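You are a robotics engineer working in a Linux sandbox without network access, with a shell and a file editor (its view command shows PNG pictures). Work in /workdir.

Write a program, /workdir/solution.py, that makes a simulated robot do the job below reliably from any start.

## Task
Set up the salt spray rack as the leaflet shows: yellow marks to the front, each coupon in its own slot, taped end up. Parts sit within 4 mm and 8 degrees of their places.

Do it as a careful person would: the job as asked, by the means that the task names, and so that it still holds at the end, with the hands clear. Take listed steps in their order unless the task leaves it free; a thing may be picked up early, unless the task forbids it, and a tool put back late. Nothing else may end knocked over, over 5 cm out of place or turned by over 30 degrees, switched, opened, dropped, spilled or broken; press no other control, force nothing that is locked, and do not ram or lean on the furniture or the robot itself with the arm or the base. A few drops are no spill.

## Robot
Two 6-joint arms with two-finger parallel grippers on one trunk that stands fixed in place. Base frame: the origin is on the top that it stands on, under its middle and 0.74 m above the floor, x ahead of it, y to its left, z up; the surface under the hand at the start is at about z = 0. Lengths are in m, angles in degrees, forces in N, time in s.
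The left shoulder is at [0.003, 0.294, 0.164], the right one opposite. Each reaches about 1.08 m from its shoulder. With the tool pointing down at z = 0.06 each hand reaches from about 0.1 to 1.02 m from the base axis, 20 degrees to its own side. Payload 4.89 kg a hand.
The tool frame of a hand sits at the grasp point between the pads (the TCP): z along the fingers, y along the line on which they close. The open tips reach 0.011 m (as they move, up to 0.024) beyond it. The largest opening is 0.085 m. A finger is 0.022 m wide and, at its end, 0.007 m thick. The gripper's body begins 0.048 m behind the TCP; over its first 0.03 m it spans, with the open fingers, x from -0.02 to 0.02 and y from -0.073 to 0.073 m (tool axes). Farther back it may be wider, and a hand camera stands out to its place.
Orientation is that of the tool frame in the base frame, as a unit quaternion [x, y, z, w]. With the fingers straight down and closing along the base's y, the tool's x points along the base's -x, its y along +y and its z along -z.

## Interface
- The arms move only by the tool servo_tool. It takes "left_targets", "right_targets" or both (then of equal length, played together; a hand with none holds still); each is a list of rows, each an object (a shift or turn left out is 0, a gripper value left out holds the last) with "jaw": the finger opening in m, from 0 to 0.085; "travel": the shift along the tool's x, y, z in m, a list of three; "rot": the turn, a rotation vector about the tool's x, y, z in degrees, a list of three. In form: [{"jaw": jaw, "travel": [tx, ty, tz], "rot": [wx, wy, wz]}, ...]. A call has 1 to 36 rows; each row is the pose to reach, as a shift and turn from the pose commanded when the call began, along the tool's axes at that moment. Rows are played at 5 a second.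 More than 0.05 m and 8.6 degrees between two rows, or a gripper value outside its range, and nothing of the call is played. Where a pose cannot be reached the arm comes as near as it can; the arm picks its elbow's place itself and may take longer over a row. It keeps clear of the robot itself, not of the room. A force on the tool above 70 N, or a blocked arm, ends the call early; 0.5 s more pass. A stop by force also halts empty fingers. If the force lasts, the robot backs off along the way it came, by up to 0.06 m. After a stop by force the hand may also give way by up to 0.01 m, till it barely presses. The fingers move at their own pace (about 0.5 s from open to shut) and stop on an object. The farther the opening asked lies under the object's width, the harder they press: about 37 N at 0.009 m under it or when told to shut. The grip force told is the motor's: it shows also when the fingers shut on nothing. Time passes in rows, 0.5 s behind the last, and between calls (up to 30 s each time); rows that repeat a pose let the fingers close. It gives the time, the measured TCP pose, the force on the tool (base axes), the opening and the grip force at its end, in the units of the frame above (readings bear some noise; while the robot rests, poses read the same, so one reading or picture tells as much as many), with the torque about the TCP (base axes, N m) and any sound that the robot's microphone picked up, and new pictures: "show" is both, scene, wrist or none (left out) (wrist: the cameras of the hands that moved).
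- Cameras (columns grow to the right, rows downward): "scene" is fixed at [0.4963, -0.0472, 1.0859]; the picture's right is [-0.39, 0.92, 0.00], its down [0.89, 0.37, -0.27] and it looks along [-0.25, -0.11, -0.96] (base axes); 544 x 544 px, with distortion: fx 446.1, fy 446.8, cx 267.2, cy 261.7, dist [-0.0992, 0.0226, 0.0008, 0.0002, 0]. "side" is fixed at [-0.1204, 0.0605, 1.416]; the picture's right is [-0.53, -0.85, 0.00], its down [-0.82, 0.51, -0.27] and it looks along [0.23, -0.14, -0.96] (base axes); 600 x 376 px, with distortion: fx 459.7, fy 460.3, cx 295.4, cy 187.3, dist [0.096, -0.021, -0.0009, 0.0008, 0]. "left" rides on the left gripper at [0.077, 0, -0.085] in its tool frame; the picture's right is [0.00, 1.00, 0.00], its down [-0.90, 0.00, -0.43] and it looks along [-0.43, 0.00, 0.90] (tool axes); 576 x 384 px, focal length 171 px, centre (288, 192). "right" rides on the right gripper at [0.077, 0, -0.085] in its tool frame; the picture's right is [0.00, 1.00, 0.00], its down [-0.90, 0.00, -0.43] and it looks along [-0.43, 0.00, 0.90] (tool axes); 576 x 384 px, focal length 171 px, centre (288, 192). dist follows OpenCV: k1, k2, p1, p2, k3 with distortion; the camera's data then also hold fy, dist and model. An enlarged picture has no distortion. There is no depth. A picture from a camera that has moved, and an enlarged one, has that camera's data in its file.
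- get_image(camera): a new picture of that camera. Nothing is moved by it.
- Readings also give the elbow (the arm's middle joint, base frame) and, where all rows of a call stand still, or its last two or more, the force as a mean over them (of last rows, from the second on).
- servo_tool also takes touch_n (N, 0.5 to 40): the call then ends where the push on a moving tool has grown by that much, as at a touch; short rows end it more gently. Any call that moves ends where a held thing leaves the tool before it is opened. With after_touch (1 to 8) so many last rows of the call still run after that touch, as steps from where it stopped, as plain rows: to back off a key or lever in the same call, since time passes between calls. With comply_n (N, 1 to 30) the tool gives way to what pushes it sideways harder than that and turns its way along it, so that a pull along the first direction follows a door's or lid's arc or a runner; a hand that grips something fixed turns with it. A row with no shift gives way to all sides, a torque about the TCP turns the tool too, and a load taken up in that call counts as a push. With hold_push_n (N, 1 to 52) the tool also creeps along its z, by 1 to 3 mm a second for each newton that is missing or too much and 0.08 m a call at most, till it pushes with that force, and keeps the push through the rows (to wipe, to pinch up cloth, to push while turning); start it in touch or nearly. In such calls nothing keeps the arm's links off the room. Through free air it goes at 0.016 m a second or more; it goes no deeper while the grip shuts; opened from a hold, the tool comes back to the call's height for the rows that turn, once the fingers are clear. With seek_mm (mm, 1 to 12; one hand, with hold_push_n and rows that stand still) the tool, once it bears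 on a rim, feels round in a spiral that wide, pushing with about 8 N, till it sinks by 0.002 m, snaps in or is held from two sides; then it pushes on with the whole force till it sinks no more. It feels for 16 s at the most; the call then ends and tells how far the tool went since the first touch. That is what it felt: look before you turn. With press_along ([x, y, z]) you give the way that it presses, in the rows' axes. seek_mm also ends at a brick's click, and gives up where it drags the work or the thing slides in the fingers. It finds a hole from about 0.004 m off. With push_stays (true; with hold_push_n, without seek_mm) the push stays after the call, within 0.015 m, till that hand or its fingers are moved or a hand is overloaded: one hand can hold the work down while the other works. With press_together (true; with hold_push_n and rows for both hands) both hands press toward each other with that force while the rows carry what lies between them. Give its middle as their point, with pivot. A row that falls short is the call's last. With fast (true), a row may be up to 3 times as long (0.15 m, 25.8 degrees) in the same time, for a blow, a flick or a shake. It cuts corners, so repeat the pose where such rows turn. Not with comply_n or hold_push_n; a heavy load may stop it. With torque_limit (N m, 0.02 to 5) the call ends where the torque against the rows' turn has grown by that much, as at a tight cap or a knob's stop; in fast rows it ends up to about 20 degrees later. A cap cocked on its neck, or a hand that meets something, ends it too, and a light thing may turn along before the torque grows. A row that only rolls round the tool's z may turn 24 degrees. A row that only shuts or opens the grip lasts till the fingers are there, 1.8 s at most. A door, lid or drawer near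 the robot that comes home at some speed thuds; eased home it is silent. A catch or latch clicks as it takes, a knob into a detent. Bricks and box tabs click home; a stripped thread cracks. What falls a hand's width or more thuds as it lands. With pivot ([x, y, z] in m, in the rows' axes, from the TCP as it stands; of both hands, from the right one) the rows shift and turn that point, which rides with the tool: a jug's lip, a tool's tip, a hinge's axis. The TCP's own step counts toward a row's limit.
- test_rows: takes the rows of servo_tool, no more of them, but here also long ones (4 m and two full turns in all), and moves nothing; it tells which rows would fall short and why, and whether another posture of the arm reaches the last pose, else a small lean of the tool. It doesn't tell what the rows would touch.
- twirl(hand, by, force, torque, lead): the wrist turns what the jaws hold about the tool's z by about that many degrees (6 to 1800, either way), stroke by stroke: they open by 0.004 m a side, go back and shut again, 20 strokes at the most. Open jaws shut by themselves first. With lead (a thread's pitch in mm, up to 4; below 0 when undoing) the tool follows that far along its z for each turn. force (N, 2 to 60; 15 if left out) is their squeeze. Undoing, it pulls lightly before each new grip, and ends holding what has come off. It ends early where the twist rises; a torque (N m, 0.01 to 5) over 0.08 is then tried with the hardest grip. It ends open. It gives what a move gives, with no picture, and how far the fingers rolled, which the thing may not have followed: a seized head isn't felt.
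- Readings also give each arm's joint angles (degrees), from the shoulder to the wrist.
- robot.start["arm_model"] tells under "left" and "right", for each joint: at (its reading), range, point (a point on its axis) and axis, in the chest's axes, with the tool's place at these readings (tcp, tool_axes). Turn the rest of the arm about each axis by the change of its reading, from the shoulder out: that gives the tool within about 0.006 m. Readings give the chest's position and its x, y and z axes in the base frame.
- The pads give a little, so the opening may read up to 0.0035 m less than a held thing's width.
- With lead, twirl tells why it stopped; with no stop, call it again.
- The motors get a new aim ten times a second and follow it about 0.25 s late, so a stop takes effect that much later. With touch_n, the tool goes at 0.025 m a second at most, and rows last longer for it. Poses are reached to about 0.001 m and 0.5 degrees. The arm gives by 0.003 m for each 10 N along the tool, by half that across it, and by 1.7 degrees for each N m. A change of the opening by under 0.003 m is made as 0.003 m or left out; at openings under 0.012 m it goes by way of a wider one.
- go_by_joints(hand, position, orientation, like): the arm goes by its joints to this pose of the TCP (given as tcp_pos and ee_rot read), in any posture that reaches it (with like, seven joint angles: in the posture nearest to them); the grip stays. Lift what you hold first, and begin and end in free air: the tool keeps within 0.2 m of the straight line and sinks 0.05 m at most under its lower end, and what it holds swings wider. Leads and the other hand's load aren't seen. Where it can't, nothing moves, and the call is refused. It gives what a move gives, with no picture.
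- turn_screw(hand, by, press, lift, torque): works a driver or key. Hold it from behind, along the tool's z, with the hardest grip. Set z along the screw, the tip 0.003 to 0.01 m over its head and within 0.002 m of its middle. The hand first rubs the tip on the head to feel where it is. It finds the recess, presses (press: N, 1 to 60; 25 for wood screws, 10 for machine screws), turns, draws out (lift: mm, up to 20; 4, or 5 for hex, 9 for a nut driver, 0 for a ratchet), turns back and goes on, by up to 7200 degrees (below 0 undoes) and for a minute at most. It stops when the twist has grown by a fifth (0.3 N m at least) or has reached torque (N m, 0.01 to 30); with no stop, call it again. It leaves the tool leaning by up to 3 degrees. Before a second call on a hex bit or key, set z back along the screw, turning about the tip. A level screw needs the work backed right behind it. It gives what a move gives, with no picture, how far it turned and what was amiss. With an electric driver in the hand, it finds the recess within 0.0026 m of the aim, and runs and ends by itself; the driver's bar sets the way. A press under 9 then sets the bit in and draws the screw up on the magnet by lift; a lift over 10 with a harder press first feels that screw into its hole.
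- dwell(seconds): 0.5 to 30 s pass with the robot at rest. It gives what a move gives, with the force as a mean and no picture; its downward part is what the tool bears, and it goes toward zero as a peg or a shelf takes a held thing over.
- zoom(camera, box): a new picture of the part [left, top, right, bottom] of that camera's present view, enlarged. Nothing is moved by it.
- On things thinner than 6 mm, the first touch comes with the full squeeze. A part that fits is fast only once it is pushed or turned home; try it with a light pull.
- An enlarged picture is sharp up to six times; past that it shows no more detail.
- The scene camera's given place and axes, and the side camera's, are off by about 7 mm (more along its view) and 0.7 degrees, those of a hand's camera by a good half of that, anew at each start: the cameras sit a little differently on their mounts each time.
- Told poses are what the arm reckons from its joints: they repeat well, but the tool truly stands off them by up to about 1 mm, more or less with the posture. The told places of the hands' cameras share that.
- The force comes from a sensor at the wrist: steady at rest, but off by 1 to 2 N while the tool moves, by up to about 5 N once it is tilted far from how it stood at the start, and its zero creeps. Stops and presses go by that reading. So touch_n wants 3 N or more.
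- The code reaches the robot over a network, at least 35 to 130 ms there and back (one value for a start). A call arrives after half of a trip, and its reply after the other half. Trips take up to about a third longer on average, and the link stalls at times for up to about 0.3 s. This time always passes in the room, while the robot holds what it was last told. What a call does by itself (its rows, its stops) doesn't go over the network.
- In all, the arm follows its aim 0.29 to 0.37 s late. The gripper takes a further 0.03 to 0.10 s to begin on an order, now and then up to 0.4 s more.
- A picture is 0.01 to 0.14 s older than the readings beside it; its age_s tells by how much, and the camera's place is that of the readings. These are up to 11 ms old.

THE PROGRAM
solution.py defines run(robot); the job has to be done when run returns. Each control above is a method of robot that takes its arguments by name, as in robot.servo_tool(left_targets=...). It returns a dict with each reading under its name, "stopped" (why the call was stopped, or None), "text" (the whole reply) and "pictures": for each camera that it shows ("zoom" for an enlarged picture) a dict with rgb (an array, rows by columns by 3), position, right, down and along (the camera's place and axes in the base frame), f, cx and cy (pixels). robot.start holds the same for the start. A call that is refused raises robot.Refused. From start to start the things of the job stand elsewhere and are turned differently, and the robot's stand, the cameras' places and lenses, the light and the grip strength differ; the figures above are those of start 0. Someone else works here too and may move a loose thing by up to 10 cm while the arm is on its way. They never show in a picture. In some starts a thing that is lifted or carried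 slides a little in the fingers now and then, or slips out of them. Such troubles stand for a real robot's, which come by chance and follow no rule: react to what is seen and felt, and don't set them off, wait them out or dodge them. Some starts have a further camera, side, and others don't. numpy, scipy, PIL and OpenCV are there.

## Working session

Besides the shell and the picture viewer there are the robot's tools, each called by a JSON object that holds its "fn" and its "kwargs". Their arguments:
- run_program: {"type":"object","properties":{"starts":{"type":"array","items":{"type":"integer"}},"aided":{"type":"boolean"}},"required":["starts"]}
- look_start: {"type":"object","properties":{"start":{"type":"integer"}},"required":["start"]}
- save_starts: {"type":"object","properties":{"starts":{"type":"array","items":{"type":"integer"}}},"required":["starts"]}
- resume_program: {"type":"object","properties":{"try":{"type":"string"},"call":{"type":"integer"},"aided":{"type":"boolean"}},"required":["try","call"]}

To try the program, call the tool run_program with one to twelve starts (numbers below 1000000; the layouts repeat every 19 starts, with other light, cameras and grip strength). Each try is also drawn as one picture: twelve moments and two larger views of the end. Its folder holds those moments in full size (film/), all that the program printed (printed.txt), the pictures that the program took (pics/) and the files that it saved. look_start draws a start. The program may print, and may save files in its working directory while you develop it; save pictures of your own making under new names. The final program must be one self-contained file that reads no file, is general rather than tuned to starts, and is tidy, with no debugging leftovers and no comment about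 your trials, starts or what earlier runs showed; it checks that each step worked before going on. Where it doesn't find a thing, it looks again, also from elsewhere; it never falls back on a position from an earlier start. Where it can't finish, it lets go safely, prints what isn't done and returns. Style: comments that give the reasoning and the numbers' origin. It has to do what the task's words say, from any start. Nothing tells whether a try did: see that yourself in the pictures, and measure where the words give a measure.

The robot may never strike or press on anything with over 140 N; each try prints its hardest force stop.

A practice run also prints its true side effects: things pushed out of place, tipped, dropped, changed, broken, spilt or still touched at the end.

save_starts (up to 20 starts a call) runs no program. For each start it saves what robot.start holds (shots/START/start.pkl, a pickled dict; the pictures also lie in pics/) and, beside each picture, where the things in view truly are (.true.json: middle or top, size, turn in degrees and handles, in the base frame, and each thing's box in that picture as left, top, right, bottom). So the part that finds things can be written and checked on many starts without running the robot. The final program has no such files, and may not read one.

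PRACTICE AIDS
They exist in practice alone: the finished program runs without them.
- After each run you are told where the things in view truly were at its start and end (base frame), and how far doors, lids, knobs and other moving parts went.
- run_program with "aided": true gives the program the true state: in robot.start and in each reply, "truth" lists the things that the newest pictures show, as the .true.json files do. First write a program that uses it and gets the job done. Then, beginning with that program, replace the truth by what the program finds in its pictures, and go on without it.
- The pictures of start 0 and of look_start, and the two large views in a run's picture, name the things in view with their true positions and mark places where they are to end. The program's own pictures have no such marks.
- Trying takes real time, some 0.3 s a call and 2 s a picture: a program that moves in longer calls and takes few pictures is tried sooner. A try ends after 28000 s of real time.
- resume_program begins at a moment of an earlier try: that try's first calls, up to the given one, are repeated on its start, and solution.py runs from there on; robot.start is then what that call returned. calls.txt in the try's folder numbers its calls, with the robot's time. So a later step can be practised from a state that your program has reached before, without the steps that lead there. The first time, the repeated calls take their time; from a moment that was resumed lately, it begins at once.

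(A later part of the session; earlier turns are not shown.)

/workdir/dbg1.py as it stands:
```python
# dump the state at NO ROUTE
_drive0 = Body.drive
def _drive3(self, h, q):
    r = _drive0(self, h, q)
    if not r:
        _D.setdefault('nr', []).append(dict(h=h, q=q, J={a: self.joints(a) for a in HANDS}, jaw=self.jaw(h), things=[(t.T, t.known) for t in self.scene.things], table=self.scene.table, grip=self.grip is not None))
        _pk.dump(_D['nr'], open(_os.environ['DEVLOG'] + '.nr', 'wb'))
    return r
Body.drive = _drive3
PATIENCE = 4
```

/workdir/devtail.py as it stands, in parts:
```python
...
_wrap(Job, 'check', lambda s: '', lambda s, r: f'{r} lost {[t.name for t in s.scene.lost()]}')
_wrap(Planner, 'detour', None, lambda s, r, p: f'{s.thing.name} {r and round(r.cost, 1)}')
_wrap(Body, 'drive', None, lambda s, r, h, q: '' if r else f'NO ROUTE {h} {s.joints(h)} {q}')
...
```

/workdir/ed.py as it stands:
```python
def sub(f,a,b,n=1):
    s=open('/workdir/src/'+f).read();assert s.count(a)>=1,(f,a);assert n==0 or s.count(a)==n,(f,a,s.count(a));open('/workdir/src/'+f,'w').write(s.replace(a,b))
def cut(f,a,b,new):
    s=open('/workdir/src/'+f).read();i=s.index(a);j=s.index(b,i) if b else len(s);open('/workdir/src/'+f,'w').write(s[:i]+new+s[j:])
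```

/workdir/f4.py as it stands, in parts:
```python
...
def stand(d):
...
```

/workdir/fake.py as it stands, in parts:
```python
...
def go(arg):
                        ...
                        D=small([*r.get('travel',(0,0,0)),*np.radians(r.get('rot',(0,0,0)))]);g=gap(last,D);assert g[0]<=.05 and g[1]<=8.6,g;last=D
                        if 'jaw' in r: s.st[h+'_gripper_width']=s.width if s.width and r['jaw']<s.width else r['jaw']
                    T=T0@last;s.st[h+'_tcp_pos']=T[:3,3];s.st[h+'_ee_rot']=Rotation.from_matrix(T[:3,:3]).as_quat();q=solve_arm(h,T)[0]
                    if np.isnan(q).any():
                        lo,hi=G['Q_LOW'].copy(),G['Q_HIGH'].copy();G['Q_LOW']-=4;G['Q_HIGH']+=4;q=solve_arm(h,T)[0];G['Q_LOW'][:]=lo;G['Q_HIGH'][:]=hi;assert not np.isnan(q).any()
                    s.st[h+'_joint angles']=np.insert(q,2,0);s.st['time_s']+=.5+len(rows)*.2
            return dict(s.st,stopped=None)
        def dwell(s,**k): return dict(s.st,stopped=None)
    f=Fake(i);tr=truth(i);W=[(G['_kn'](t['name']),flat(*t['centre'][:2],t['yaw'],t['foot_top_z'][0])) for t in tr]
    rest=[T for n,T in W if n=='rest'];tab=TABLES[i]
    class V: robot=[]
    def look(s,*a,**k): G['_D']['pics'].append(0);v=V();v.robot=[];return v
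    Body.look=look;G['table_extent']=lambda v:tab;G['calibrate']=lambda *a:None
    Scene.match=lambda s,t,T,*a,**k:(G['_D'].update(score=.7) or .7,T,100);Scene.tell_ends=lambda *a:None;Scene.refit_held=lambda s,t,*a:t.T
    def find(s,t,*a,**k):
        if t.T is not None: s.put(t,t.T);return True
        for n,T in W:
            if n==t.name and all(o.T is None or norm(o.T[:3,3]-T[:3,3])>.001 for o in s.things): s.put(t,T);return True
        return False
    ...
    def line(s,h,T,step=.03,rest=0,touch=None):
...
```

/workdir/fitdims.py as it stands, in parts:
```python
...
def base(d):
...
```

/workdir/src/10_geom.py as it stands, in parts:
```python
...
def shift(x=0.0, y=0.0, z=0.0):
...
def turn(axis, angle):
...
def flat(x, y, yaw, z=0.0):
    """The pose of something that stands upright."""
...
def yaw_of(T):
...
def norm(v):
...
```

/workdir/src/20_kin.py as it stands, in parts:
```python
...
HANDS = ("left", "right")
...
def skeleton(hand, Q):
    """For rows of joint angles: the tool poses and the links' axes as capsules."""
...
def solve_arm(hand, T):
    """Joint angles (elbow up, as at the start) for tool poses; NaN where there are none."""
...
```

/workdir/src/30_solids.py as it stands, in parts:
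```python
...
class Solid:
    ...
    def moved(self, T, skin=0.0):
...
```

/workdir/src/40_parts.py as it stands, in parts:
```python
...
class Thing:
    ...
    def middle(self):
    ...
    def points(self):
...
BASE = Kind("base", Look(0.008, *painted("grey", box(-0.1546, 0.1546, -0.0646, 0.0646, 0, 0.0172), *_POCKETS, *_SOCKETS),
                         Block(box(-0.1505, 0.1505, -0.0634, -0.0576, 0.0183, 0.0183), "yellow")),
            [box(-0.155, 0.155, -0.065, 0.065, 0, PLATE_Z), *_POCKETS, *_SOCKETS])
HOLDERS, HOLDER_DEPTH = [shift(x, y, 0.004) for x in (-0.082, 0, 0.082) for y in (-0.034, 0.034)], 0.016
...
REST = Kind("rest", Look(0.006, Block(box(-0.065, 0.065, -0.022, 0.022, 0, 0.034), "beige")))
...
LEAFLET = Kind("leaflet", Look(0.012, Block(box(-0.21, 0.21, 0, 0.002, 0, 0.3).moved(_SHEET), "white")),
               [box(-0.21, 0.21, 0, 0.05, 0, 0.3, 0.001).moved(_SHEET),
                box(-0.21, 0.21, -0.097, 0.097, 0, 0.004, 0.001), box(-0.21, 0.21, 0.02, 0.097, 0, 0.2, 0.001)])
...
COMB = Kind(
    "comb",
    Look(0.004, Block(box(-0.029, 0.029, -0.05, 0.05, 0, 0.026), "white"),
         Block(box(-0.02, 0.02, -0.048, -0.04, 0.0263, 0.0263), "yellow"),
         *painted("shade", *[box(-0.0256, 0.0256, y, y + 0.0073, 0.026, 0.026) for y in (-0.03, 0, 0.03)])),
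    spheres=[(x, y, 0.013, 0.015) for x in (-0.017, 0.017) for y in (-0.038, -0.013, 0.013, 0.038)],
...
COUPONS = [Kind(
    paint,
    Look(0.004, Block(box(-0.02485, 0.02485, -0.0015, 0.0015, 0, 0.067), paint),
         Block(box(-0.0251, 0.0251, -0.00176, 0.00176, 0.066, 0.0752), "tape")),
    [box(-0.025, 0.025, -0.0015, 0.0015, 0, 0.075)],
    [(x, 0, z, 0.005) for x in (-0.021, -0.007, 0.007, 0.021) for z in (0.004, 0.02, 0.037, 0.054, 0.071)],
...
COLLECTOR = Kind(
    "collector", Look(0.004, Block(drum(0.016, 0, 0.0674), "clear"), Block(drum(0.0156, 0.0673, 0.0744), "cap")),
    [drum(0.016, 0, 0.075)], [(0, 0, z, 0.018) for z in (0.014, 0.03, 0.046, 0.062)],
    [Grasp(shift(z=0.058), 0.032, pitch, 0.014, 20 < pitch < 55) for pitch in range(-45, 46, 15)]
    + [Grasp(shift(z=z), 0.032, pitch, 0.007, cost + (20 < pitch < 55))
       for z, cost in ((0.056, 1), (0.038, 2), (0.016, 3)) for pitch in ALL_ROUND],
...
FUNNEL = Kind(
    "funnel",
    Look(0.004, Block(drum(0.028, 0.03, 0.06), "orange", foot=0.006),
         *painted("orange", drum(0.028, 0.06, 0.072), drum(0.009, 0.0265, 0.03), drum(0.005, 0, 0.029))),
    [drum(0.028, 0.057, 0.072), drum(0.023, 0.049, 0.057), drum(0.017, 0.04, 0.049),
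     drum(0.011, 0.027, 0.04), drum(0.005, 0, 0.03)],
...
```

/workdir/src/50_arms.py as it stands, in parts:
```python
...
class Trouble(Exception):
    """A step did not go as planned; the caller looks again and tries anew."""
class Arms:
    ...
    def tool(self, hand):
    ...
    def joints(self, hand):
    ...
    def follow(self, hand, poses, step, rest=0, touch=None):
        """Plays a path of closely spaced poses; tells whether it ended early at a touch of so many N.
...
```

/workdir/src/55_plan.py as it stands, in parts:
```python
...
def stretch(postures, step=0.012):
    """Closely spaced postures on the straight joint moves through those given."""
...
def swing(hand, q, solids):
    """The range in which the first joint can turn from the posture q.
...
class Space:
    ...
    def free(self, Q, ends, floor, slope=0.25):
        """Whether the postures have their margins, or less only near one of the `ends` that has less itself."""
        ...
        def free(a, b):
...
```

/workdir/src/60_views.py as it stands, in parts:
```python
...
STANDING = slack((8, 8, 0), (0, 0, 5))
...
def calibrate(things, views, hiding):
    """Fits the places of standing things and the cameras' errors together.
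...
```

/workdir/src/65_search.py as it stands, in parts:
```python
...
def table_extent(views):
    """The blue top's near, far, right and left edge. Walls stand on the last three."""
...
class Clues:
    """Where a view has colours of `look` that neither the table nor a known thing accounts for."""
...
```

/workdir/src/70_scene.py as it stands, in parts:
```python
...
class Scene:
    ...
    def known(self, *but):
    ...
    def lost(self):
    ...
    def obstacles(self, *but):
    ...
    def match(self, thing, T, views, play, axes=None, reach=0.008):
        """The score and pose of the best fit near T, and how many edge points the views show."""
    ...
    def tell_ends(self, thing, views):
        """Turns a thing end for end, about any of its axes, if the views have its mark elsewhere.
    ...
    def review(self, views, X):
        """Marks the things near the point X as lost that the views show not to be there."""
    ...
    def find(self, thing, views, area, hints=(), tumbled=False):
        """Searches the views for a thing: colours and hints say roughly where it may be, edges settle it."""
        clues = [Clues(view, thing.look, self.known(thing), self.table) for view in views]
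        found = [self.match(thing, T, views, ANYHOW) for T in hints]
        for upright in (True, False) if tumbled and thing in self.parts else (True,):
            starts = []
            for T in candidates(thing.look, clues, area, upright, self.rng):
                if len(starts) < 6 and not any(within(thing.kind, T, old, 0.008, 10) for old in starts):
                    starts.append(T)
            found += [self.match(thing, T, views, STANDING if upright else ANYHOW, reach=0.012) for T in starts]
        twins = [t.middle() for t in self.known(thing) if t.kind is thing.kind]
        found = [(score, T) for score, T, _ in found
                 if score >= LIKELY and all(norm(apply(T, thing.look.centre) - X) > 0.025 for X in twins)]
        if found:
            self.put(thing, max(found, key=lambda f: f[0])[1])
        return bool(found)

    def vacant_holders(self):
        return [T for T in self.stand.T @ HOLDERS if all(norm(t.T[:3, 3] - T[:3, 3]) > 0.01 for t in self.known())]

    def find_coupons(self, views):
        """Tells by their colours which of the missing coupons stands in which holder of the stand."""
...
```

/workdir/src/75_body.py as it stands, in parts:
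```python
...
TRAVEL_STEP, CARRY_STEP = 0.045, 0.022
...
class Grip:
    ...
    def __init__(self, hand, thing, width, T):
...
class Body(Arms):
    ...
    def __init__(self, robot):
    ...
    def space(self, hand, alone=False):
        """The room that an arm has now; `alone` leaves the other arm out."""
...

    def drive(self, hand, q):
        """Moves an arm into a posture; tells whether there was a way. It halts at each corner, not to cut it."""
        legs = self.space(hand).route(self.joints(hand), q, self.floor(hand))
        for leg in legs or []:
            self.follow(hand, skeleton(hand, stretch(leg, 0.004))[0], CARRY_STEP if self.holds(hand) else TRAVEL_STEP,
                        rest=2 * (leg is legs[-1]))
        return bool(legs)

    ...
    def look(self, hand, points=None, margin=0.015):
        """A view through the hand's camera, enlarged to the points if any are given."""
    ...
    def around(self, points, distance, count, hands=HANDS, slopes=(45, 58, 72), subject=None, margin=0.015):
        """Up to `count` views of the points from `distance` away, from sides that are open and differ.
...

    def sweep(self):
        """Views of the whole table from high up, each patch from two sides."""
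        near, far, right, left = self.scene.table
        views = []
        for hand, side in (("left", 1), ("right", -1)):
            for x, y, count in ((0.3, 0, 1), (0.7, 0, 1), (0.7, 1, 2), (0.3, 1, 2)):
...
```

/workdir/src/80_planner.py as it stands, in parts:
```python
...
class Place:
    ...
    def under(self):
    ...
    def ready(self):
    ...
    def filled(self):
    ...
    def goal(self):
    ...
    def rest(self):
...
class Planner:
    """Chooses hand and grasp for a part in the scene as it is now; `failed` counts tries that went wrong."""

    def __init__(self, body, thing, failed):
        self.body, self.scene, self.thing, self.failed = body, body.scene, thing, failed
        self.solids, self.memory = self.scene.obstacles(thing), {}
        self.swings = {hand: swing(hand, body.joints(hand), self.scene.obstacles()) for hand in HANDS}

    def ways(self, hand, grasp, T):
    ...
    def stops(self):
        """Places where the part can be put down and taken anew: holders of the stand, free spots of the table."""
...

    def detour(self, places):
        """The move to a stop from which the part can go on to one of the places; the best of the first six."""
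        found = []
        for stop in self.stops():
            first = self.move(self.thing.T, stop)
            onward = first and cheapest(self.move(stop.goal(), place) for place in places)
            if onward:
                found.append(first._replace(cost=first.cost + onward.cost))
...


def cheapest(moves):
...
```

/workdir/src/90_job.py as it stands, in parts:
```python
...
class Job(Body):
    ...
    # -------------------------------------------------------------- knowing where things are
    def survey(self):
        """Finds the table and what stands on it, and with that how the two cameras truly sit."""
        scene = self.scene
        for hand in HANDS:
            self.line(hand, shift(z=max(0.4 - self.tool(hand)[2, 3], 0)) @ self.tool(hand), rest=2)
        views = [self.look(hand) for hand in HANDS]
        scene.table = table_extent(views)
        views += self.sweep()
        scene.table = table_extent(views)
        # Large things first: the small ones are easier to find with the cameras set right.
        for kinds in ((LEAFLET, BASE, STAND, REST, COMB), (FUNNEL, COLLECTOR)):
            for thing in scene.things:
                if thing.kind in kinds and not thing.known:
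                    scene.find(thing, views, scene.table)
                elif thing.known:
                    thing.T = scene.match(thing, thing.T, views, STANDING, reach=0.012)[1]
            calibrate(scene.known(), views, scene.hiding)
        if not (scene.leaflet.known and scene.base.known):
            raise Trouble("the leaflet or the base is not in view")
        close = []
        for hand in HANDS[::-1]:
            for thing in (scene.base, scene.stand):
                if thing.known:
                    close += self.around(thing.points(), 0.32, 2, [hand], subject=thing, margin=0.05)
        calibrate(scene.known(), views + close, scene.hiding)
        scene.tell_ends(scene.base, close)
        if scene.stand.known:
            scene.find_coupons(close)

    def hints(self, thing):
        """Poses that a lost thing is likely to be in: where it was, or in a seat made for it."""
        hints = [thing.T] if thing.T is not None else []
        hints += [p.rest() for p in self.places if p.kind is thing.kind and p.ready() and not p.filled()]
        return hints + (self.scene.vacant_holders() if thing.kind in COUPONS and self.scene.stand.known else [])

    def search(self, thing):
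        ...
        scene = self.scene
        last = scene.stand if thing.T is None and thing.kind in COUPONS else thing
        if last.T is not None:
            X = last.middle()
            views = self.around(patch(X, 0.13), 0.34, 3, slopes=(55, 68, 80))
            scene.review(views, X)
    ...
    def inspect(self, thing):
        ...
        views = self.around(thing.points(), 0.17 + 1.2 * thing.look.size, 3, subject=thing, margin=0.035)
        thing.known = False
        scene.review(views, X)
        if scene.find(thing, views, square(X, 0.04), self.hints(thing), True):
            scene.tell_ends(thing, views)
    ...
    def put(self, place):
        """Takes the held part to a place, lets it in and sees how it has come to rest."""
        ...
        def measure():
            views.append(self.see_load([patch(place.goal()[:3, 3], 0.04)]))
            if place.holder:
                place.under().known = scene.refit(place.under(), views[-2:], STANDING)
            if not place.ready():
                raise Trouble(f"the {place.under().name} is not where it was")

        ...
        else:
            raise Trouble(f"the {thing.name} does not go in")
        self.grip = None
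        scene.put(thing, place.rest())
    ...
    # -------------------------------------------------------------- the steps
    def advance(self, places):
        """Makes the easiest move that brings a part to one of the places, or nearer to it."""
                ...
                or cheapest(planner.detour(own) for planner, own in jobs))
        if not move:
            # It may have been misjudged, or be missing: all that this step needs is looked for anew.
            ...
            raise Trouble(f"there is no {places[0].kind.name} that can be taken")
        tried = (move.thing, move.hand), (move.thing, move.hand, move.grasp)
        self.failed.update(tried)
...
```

```bash
cd /workdir && export OMP_NUM_THREADS=1 && sed -i 's/S.table,n\[.J.\]\[other(h)\])/S.table,swing(h,n["J"][h],S.obstacles()),n["J"][other(h)])/' nr.py && grep -v "refit\|held" v/fake2_0.txt | sed -n 1,40p | cut -c1-150; python3 nr.py 2 16
```

```text
   0.0  survey 
  65.1  survey -> table [-0.05, 0.695, -0.67, 0.535] left [0. 0. 0. 0. 0. 0.] right [0. 0. 0. 0. 0. 0.]
          leaflet True [528, 82, 132] tilt 0 yaw -94
          base True [315, 4, 17] tilt 0 yaw -101
          stand False none
          rest True [360, -310, 17] tilt 0 yaw -90
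          comb True [108, -92, 13] tilt 0 yaw -47
          comb True [130, -279, 13] tilt 0 yaw -141
          funnel True [252, -285, 36] tilt 0 yaw 0
          funnel True [456, -408, 36] tilt 0 yaw 0
          collector True [315, -482, 37] tilt 0 yaw 0
          collector True [523, -262, 37] tilt 0 yaw 0
          red False none
          purple False none
          black False none
          nickel False none
          brass False none
          green False none 
  65.1  search stand call 25
 110.0  search -> False none 
 110.0  search red call 42
 147.9   inspect red
 170.4   inspect -> True [174, 126, 42] tilt 0 yaw -90 
 170.4  search -> True [174, 126, 42] tilt 0 yaw -90 
 170.4  search purple call 62
 180.7   drive -> NO ROUTE right [  15.   -20.    70.    50.    90.  -158.4] [ 135.     0.    50.    50.    90.  -158.4] [3s]
 180.7   drive -> NO ROUTE right [  15.   -20.    70.    50.    90.  -158.4] [ 150.     0.    50.    50.    90.  -158.4] [3s]
 180.7   drive -> NO ROUTE right [  15.   -20.    70.    50.    90.  -158.4] [ 150.    15.    40.    55.    90.  -158.4] [3s]
 225.4   inspect purple
 241.7   inspect -> True [107, 208, 42] tilt 0 yaw -90 
 241.7  search -> True [107, 208, 42] tilt 0 yaw -90 [10s]
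 241.7  search black call 91
 279.4   inspect black
 280.9    drive -> NO ROUTE right [  8.9 -36.8 103.8  56.4 107.9   2.1] [ 65.6  18.7 103.3 138.7  77.7  84. ] 
 282.8    drive -> NO ROUTE left [-45. -40.  90.  50.  90. -43.] [  0. -20.  70.  50.  90. -43.] 
 285.0    drive -> NO ROUTE right [  0.  -20.   70.   50.   90.    2.1] [ 65.6  18.7 103.3 138.7  77.7  84. ] 
 286.1    drive -> NO ROUTE right [  0.  -20.   70.   50.   90.    2.1] [  60.    29.9   81.9  103.8   56.3 -104.2] 
 287.2    drive -> NO ROUTE left [-45. -40.  90.  50.  90. -43.] [  0. -20.  70.  50.  90. -43.] 
 289.4    drive -> NO ROUTE right [  0.  -20.   70.   50.   90.    2.1] [  60.    29.9   81.9  103.8   56.3 -104.2] 
 290.5    drive -> NO ROUTE right [  0.  -20.   70.   50.   90.    2.1] [ 61.5  47.8  50.   70.5  69.7 107.8] 
2 right from [  15.   -20.    70.    50.    90.  -158.4] to [ 135.     0.    50.    50.    90.  -158.4] other [ 74.6  13.3  61.8  67.1 100.5 -14.5] False
   gaps [[50.0, 50.0, 25.0, 520.0], [50.0, 50.0, 25.0, 546.0]] tcp [-317.8 -231.7  599. ] rise 5 4
2 right from [  15.   -20.    70.    50.    90.  -158.4] to [ 150.     0.    50.    50.    90.  -158.4] other [ 74.6  13.3  61.8  67.1 100.5 -14.5] False
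   gaps [[50.0, 50.0, 25.0, 520.0], [50.0, 40.0, 25.0, 546.0]] tcp [-353.7 -335.9  599. ] rise 5 4
2 right from [  8.9 -36.8 103.8  56.4 107.9   2.1] to [ 65.6  18.7 103.3 138.7  77.7  84. ] other [-45. -40.  90.  50.  90. -43.] False
   gaps [[50.0, 50.0, 25.0, 387.0], [50.0, 50.0, -76.0, 136.0]] tcp [151.9 233.  162.1] rise 7 1
2 left from [-45. -40.  90.  50.  90. -43.] to [  0. -20.  70.  50.  90. -43.] other [ -0.  -20.   70.   50.   90.    2.1] False
   gaps [[38.0, 32.0, 25.0, 447.0], [50.0, -50.0, 25.0, 520.0]] tcp [314.9 286.  573.3] rise 7 5
2 right from [  0.  -20.   70.   50.   90.    2.1] to [ 65.6  18.7 103.3 138.7  77.7  84. ] other [-45. -40.  90.  50.  90. -43.] False
   gaps [[50.0, 50.0, 25.0, 520.0], [50.0, 50.0, -76.0, 136.0]] tcp [151.9 233.  162.1] rise 5 1
2 right from [  0.  -20.   70.   50.   90.    2.1] to [  60.    29.9   81.9  103.8   56.3 -104.2] other [-45. -40.  90.  50.  90. -43.] False
   gaps [[50.0, 50.0, 25.0, 520.0], [50.0, 50.0, -97.0, 160.0]] tcp [151.6 274.4 173.8] rise 5 4
2 right from [  0.  -20.   70.   50.   90.    2.1] to [ 61.5  47.8  50.   70.5  69.7 107.8] other [-45. -40.  90.  50.  90. -43.] False
   gaps [[50.0, 50.0, 25.0, 520.0], [50.0, 50.0, -56.0, 114.0]] tcp [197.2 288.8 149. ] rise 5 5
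2 right from [  0.  -20.   70.   50.   90.    2.1] to [  92.3   31.7   85.4  122.2  118.1 -100.8] other [-45. -40.  90.  50.  90. -43.] False
   gaps [[50.0, 50.0, 25.0, 520.0], [50.0, 50.0, -77.0, 130.0]] tcp [ 12.6 269.4 143.5] rise 5 1
2 left from [-48.7 -41.8 100.1  45.2  88.4  44.4] to [  0.  -20.   70.   50.   90.   44.4] other [  0.  -20.   70.   50.   90.  149.7] False
   gaps [[50.0, 14.0, 25.0, 410.0], [50.0, -50.0, 25.0, 520.0]] tcp [314.9 286.  573.3] rise 7 5
2 left from [-73.8 -48.7 100.5  38.7  89.3  40.7] to [  0.  -20.   70.   50.   90.   40.7] other [  0.  -20.   70.   50.   90.  145.8] False
   gaps [[38.0, 15.0, 25.0, 402.0], [50.0, -50.0, 25.0, 520.0]] tcp [314.9 286.  573.3] rise 7 5
16 right from [ 49.1   9.5 117.6 132.3  62.  101.1] to [ 86.5  29.7  81.3  99.5 122.8 110.5] other [75.  -0.  50.  50.  90.  43.1] False
   gaps [[50.0, 50.0, 25.0, 130.0], [50.0, 50.0, -9.0, 160.0]] tcp [ 96.2 212.9 173.8] rise 8 4
16 right from [ -0.  -20.   70.   50.   90.  101.1] to [ 86.5  29.7  81.3  99.5 122.8 110.5] other [75.  -0.  50.  50.  90.  43.1] False
   gaps [[50.0, 50.0, 25.0, 520.0], [50.0, 50.0, -9.0, 160.0]] tcp [ 96.2 212.9 173.8] rise 5 4
```

```bash
cd /workdir && export OMP_NUM_THREADS=1 && python3 - <<'EOF'
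from ed import *
cut('90_job.py','    def survey(self):','    def hints(self','''    def survey(self):
        """Finds the table and what stands on it, and with that how the two cameras truly sit."""
        scene = self.scene
        for hand in HANDS:
            self.line(hand, shift(z=max(0.4 - self.tool(hand)[2, 3], 0)) @ self.tool(hand), rest=2)
        views = [self.look(hand) for hand in HANDS]
        scene.table = table_extent(views)
        # The shoulders must not swing before it is known where coupons stand, so at first only the hands turn.
        views += [view for hand in HANDS for view in self.panorama(hand)]
        scene.table = table_extent(views)
        scene.find_stand(views)
        views += self.sweep()
        scene.table = table_extent(views)
        # Large things first: the small ones are easier to find with the cameras set right.
        scene.find_stand(views)
        for kinds in ((LEAFLET, BASE, REST, COMB), (FUNNEL, COLLECTOR)):
            for thing in scene.things:
                if thing.kind in kinds and not thing.known:
                    scene.find(thing, views, scene.table)
                elif thing.known:
                    thing.T = scene.match(thing, thing.T, views, STANDING, reach=0.012)[1]
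            calibrate(scene.known(), views, scene.hiding)
        if not (scene.leaflet.known and scene.base.known):
            raise Trouble("the leaflet or the base is not in view")
        close = []
        for hand in HANDS[::-1]:
            for thing in (scene.base, scene.stand):
                if thing.known:
                    close += self.around(thing.points(), 0.32, 2, [hand], subject=thing, margin=0.05)
        calibrate(scene.known(), views + close, scene.hiding)
        scene.tell_ends(scene.base, close)
        if scene.stand.known:
            scene.find_coupons(close)

''')
sub('90_job.py','''        last = scene.stand if thing.T is None and thing.kind in COUPONS else thing
        if last.T is not None:
            X = last.middle()
''','''        if thing.T is not None:
            X = thing.middle()
''')
sub('90_job.py','''        thing.known = False
        scene.review(views, X)
''','''        if not views:  # it is checked when the hand comes for it
            return True
        thing.known = False
        scene.review(views, X)
''')
sub('90_job.py','''        else:
            raise Trouble(f"the {thing.name} does not go in")''','''        else:
            if place.holder:
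                place.under().known = False
            raise Trouble(f"the {thing.name} does not go in")''')
sub('70_scene.py','''        clues = [Clues(''','''        if not views:
            return False
        clues = [Clues(''')
sub('70_scene.py','''    def vacant_holders(self):''','''    def find_stand(self, views):
        """Finds the stand. Till its coupons are made out, one is reckoned with in each holder, 5 mm too high."""
        self.stand.known = False
        if self.find(self.stand, views, self.table):
            for coupon, T in zip((t for t in self.lost() if t.kind in COUPONS), self.stand.T @ HOLDERS):
                coupon.T = shift(z=0.005) @ T

    def vacant_holders(self):''')
sub('75_body.py','''    def sweep(self):''','''    def panorama(self, hand):
        """Views all round, as far as there is room to roll the hand where it is."""
        views = []
        for roll in (-170, -85, 0, 85, 170)[::1 if self.joints(hand)[5] < 0 else -1]:
            Q = stretch([self.joints(hand), np.append(self.joints(hand)[:5], roll)], 0.004)
            if self.space(hand).free(Q, Q[:1], 0, 0):
                self.follow(hand, skeleton(hand, Q)[0], TRAVEL_STEP, rest=2)
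                views.append(self.look(hand))
        return views

    def sweep(self):''')
sub('75_body.py','(-170, -85, 0, 85, 170)[::1 if self.joints(hand)[5] < 0 else -1]','(-135, -45, 45, 135)[::1 if self.joints(hand)[5] < 0 else -1]')
# look-ahead
sub('80_planner.py','''    def __init__(self, body, thing, failed):
        self.body, self.scene, self.thing, self.failed = body, body.scene, thing, failed
        self.solids, self.memory = self.scene.obstacles(thing), {}
        self.swings = {hand: swing(hand, body.joints(hand), self.scene.obstacles()) for hand in HANDS}
''','''    def __init__(self, body, thing, failed, swings=None):
        self.body, self.scene, self.thing, self.failed = body, body.scene, thing, failed
        self.solids, self.swings, self.memory = self.scene.obstacles(thing), swings or body.swings(), {}
''')
sub('80_planner.py','''    def detour(self, places):
        """The move to a stop from which the part can go on to one of the places; the best of the first six."""
        found = []
        for stop in self.stops():
            first = self.move(self.thing.T, stop)
            onward = first and cheapest(self.move(stop.goal(), place) for place in places)
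''','''    def direct(self, T, places):
        return cheapest(self.move(T, place) for place in places)

    def detour(self, places, later=None):
        """The move to a stop from which this planner, or a `later` one, gets the part on to one of the places."""
        found = []
        for stop in self.stops():
            first = self.move(self.thing.T, stop)
            onward = first and (later or self).direct(stop.goal(), places)
''')
sub('75_body.py','''    def drive(self, hand, q):''','''    def swings(self, move=None):
        """How far each arm can swing now, or once a move has been made."""
        postures, solids = {hand: self.joints(hand) for hand in HANDS}, self.scene.obstacles(move and move.thing)
        if move:
            postures[move.hand] = solve_arm(move.hand, move.put)[0]
            solids += [s.moved(move.place.rest()) for s in move.thing.kind.solids]
        return {hand: swing(hand, postures[hand], solids) for hand in HANDS}

    def drive(self, hand, q):''')
cut('90_job.py','    def advance(self, places):','        if not move:','''    def waiting(self, places):
        """The loose parts that could go into these places now, each with those that are for its kind."""
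        pairs = [(thing, [p for p in places if p.kind is thing.kind and p.ready() and not p.filled()])
                 for thing in self.scene.known(*(p.part for p in self.places))]
        return [(thing, own) for thing, own in pairs if own]

    def rescue(self, move):
        """A part in the rack may bar a shoulder. If the move would so cut another part off, the move that gets it nearer."""
        now, then = self.swings(), self.swings(move)
        if all(then[hand][0] <= now[hand][0] + 2 and then[hand][1] >= now[hand][1] - 2 for hand in HANDS):
            return None
        for thing, own in self.waiting(self.places):
            later = Planner(self, thing, self.failed, then)
            if thing is not move.thing and not (later.direct(thing.T, own) or later.detour(own)):
                first = Planner(self, thing, self.failed).detour(own, later)
                if first:
                    return first
        return None

    def advance(self, places):
        """Makes the easiest move that brings a part to one of the places, or nearer to it."""
        jobs = [(Planner(self, thing, self.failed), own) for thing, own in self.waiting(places)]
        move = (cheapest(planner.direct(planner.thing.T, own) for planner, own in jobs)
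                or cheapest(planner.detour(own) for planner, own in jobs))
''')
sub('90_job.py','''        tried = (move.thing''','''        move = self.rescue(move) or move
        tried = (move.thing''')
s=open('fake.py').read()
s=s.replace("    rest=[T","    cs=[T for n,T in W if n in COLOURS]\n    if not any(n=='stand' for n,T in W): W.append(('stand',flat(*np.mean([T[:2,3] for T in cs],0),yaw_of(cs[0]))))\n    rest=[T").replace("W=[(G['_kn']","COLOURS=[k.name for k in COUPONS];W=[(G['_kn']")
s=s.replace("if t.T is not None: s.put(t,t.T);return True","if t.T is not None and (t.name not in COLOURS or abs(t.T[2,3]-.009)>1e-4): s.put(t,t.T);return True").replace("all(o.T is None or norm(o.T[:3,3]-T[:3,3])>.001 for o in s.things)","all(not o.known or norm(o.T[:3,3]-T[:3,3])>.001 for o in s.things)")
open('fake.py','w').write(s)
sub('../devtail.py',"lambda s, r, p: f'{s.thing.name} {r and round(r.cost, 1)}'","lambda s, r, *p: f'{s.thing.name} {r and round(r.cost, 1)}'")
EOF
./mk.sh devtail.py dbg1.py && timeout 570 python3 fake.py 17 2 9 16 14 6 | cut -c1-300
```

```text
2067 solution.py
17 0 14s 465 comb:r2.2 comb:l6.0 purp:l1.9 blac:l8.4D red:r3.7 blac:r6.5F nick:r8.8F gree:r0.5 bras:r6.5F coll:r0.5 coll:r1.1 funn:r0.3 funn:r0.3 [] 
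2 0 15s 489 comb:r2.1 comb:l3.3 red:r0.5 purp:r0.6 nick:r0.7 blac:r5.8F bras:r0.4 gree:r0.5 coll:r0.3 coll:r1.0 funn:l0.4 funn:r0.8 [] NOROUTE
9 0 9s 421 comb:l1.5 comb:l2.0 red:r1.0 purp:r1.9 nick:r0.9 blac:l7.4 gree:r0.6 bras:r0.8 coll:r0.3 coll:r2.7 funn:r0.4 funn:r0.5 [] 
16 0 10s 459 comb:l1.5 comb:l1.8 red:r0.5 purp:r0.6 nick:r1.7 blac:r5.4F bras:r0.5 gree:r0.5 coll:r0.3 coll:r2.9 funn:r0.4 funn:r0.9 [] 
14 0 12s 565 comb:r1.7 comb:l2.0 purp:r1.1 red:r1.3 nick:r6.5F blac:r8.0F gree:r0.4 bras:r1.1 coll:r0.4 coll:l0.9 funn:r0.7 funn:l1.1 [] 
6 0 13s 467 comb:l1.8 comb:l2.3 red:l0.7 purp:r0.9 blac:r1.0 nick:r1.2 gree:r0.7 bras:r0.9 coll:r0.5 coll:r1.1 funn:r0.5 funn:l1.3 [] Traceback (most recent call last):
  File "solution.py", line 1310, in call
    reply = super().call(name, **arguments)
  File "solution.py", line 1983, in _call2
    r = _call(self, name, **k); _D['n'] = _D.get('n', 0) + 1
  File "solution.py", line 576, in call
    reply = getattr(self.robot, name)(**arguments)
  File "/workdir/fake.py", line 21, in servo_tool
    lo,hi=G['Q_LOW'].copy(),G['Q_HIGH'].copy();G['Q_LOW']-=4;G['Q_HIGH']+=4;q=solve_arm(h,T)[0];G['Q_LOW'][:]=lo;G['Q_HIGH'][:]=hi;assert not np.isnan(q).any()
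                                                                                                                                          ^^^^^^^^^^^^^^^^^^^^^
AssertionError
```

```bash
cd /workdir && ls && wc -l src/*.py && tail -30 v/fake6_0.txt
```

```text
E12r.pkl
aid1.py
chk.py
chk2.py
chk3.py
chk4.py
col1.py
dbg1.py
dev.py
devtail.py
e1.py
e1fit.pkl
e2.py
e3.py
e4.py
e4b.py
e5.py
ed.py
exp_common.py
f2.py
f3.py
f4.py
fake.py
feas.py
fitdims.py
looks_tmp.py
mk.sh
mont.py
nr.py
nr2.py
paints.pkl
pf.py
pf2.py
pics
runs
see.py
shots
solution.py
src
src_old
start0
t1.py
t10.py
t11.py
t12.py
t13.py
t14.py
t15.py
t16.py
t2.py
t3.py
t4.py
t5.py
t6.py
t7.py
t8.py
t9.pkl
t9.py
tab.py
tables.pkl
v
vd.py
why.py
   86 src/10_geom.py
   73 src/20_kin.py
  135 src/30_solids.py
   44 src/33_paints.py
   83 src/35_looks.py
  139 src/40_parts.py
   74 src/50_arms.py
  150 src/55_plan.py
  236 src/60_views.py
  100 src/65_search.py
  153 src/70_scene.py
  176 src/75_body.py
  130 src/80_planner.py
  367 src/90_job.py
 1946 total
 375.3   refit -> base ok 0.70 [-1, -1] [229, 35, 17] tilt 0 yaw -145 
 376.6   refit -> base ok 0.70 [-1, -1] [229, 35, 17] tilt 0 yaw -145 
 380.8   refit -> collector ok 0.70 [-1] [331, 107, 55] tilt 0 yaw 0 
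 380.8   refit -> base ok 0.70 [-1] [229, 35, 17] tilt 0 yaw -145 
 380.8   judge True [0. 0. 0.] 0.0
 380.8  put -> filled 
 380.8  pick funnel right cost 0.5 g0 w56 lean 0/0  call 184
 387.6   refit -> funnel ok 0.70 [-1] [602, -286, 36] tilt 0 yaw 0 
 390.3   refit -> funnel ok 0.70 [-1, -1] [602, -286, 36] tilt 0 yaw 0 
 393.9  put funnel  call 191
 402.7   refit -> base ok 0.70 [-1, -1] [229, 35, 17] tilt 0 yaw -145 
 403.8   refit -> collector ok 0.70 [-1, -1] [331, 107, 55] tilt 0 yaw 0 
 408.2   refit -> funnel ok 0.70 [-1] [331, 107, 102] tilt 0 yaw 0 
 408.2   refit -> collector ok 0.70 [-1] [331, 107, 55] tilt 0 yaw 0 
 408.2   judge True [0. 0. 0.] 0.0
 408.2  put -> filled 
 408.2  pick funnel left cost 1.3 g1 w56 lean 15/15  call 198
 429.8   refit -> funnel ok 0.70 [-1] [202, -369, 36] tilt 0 yaw 0 
 432.5   refit -> funnel ok 0.70 [-1, -1] [202, -369, 36] tilt 0 yaw 0 
 436.3  put funnel  call 211
 443.1   refit -> base ok 0.70 [-1, -1] [229, 35, 17] tilt 0 yaw -145 
 444.2   refit -> collector ok 0.70 [-1, -1] [127, -37, 55] tilt 0 yaw 0 
 448.6   refit -> funnel ok 0.70 [-1] [127, -37, 102] tilt 0 yaw 0 
 448.6   refit -> collector ok 0.70 [-1] [127, -37, 55] tilt 0 yaw 0 
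 448.6   judge True [0. 0. 0.] 0.0
 448.6  put -> filled 
 448.6  check 
 461.8   refit -> base ok 0.70 [-1, -1, -1, -1] [229, 35, 17] tilt 0 yaw -145 
 461.8  check -> True lost [] 
 467.4  END calls 226 pics 130 cpu 13 real 13
```

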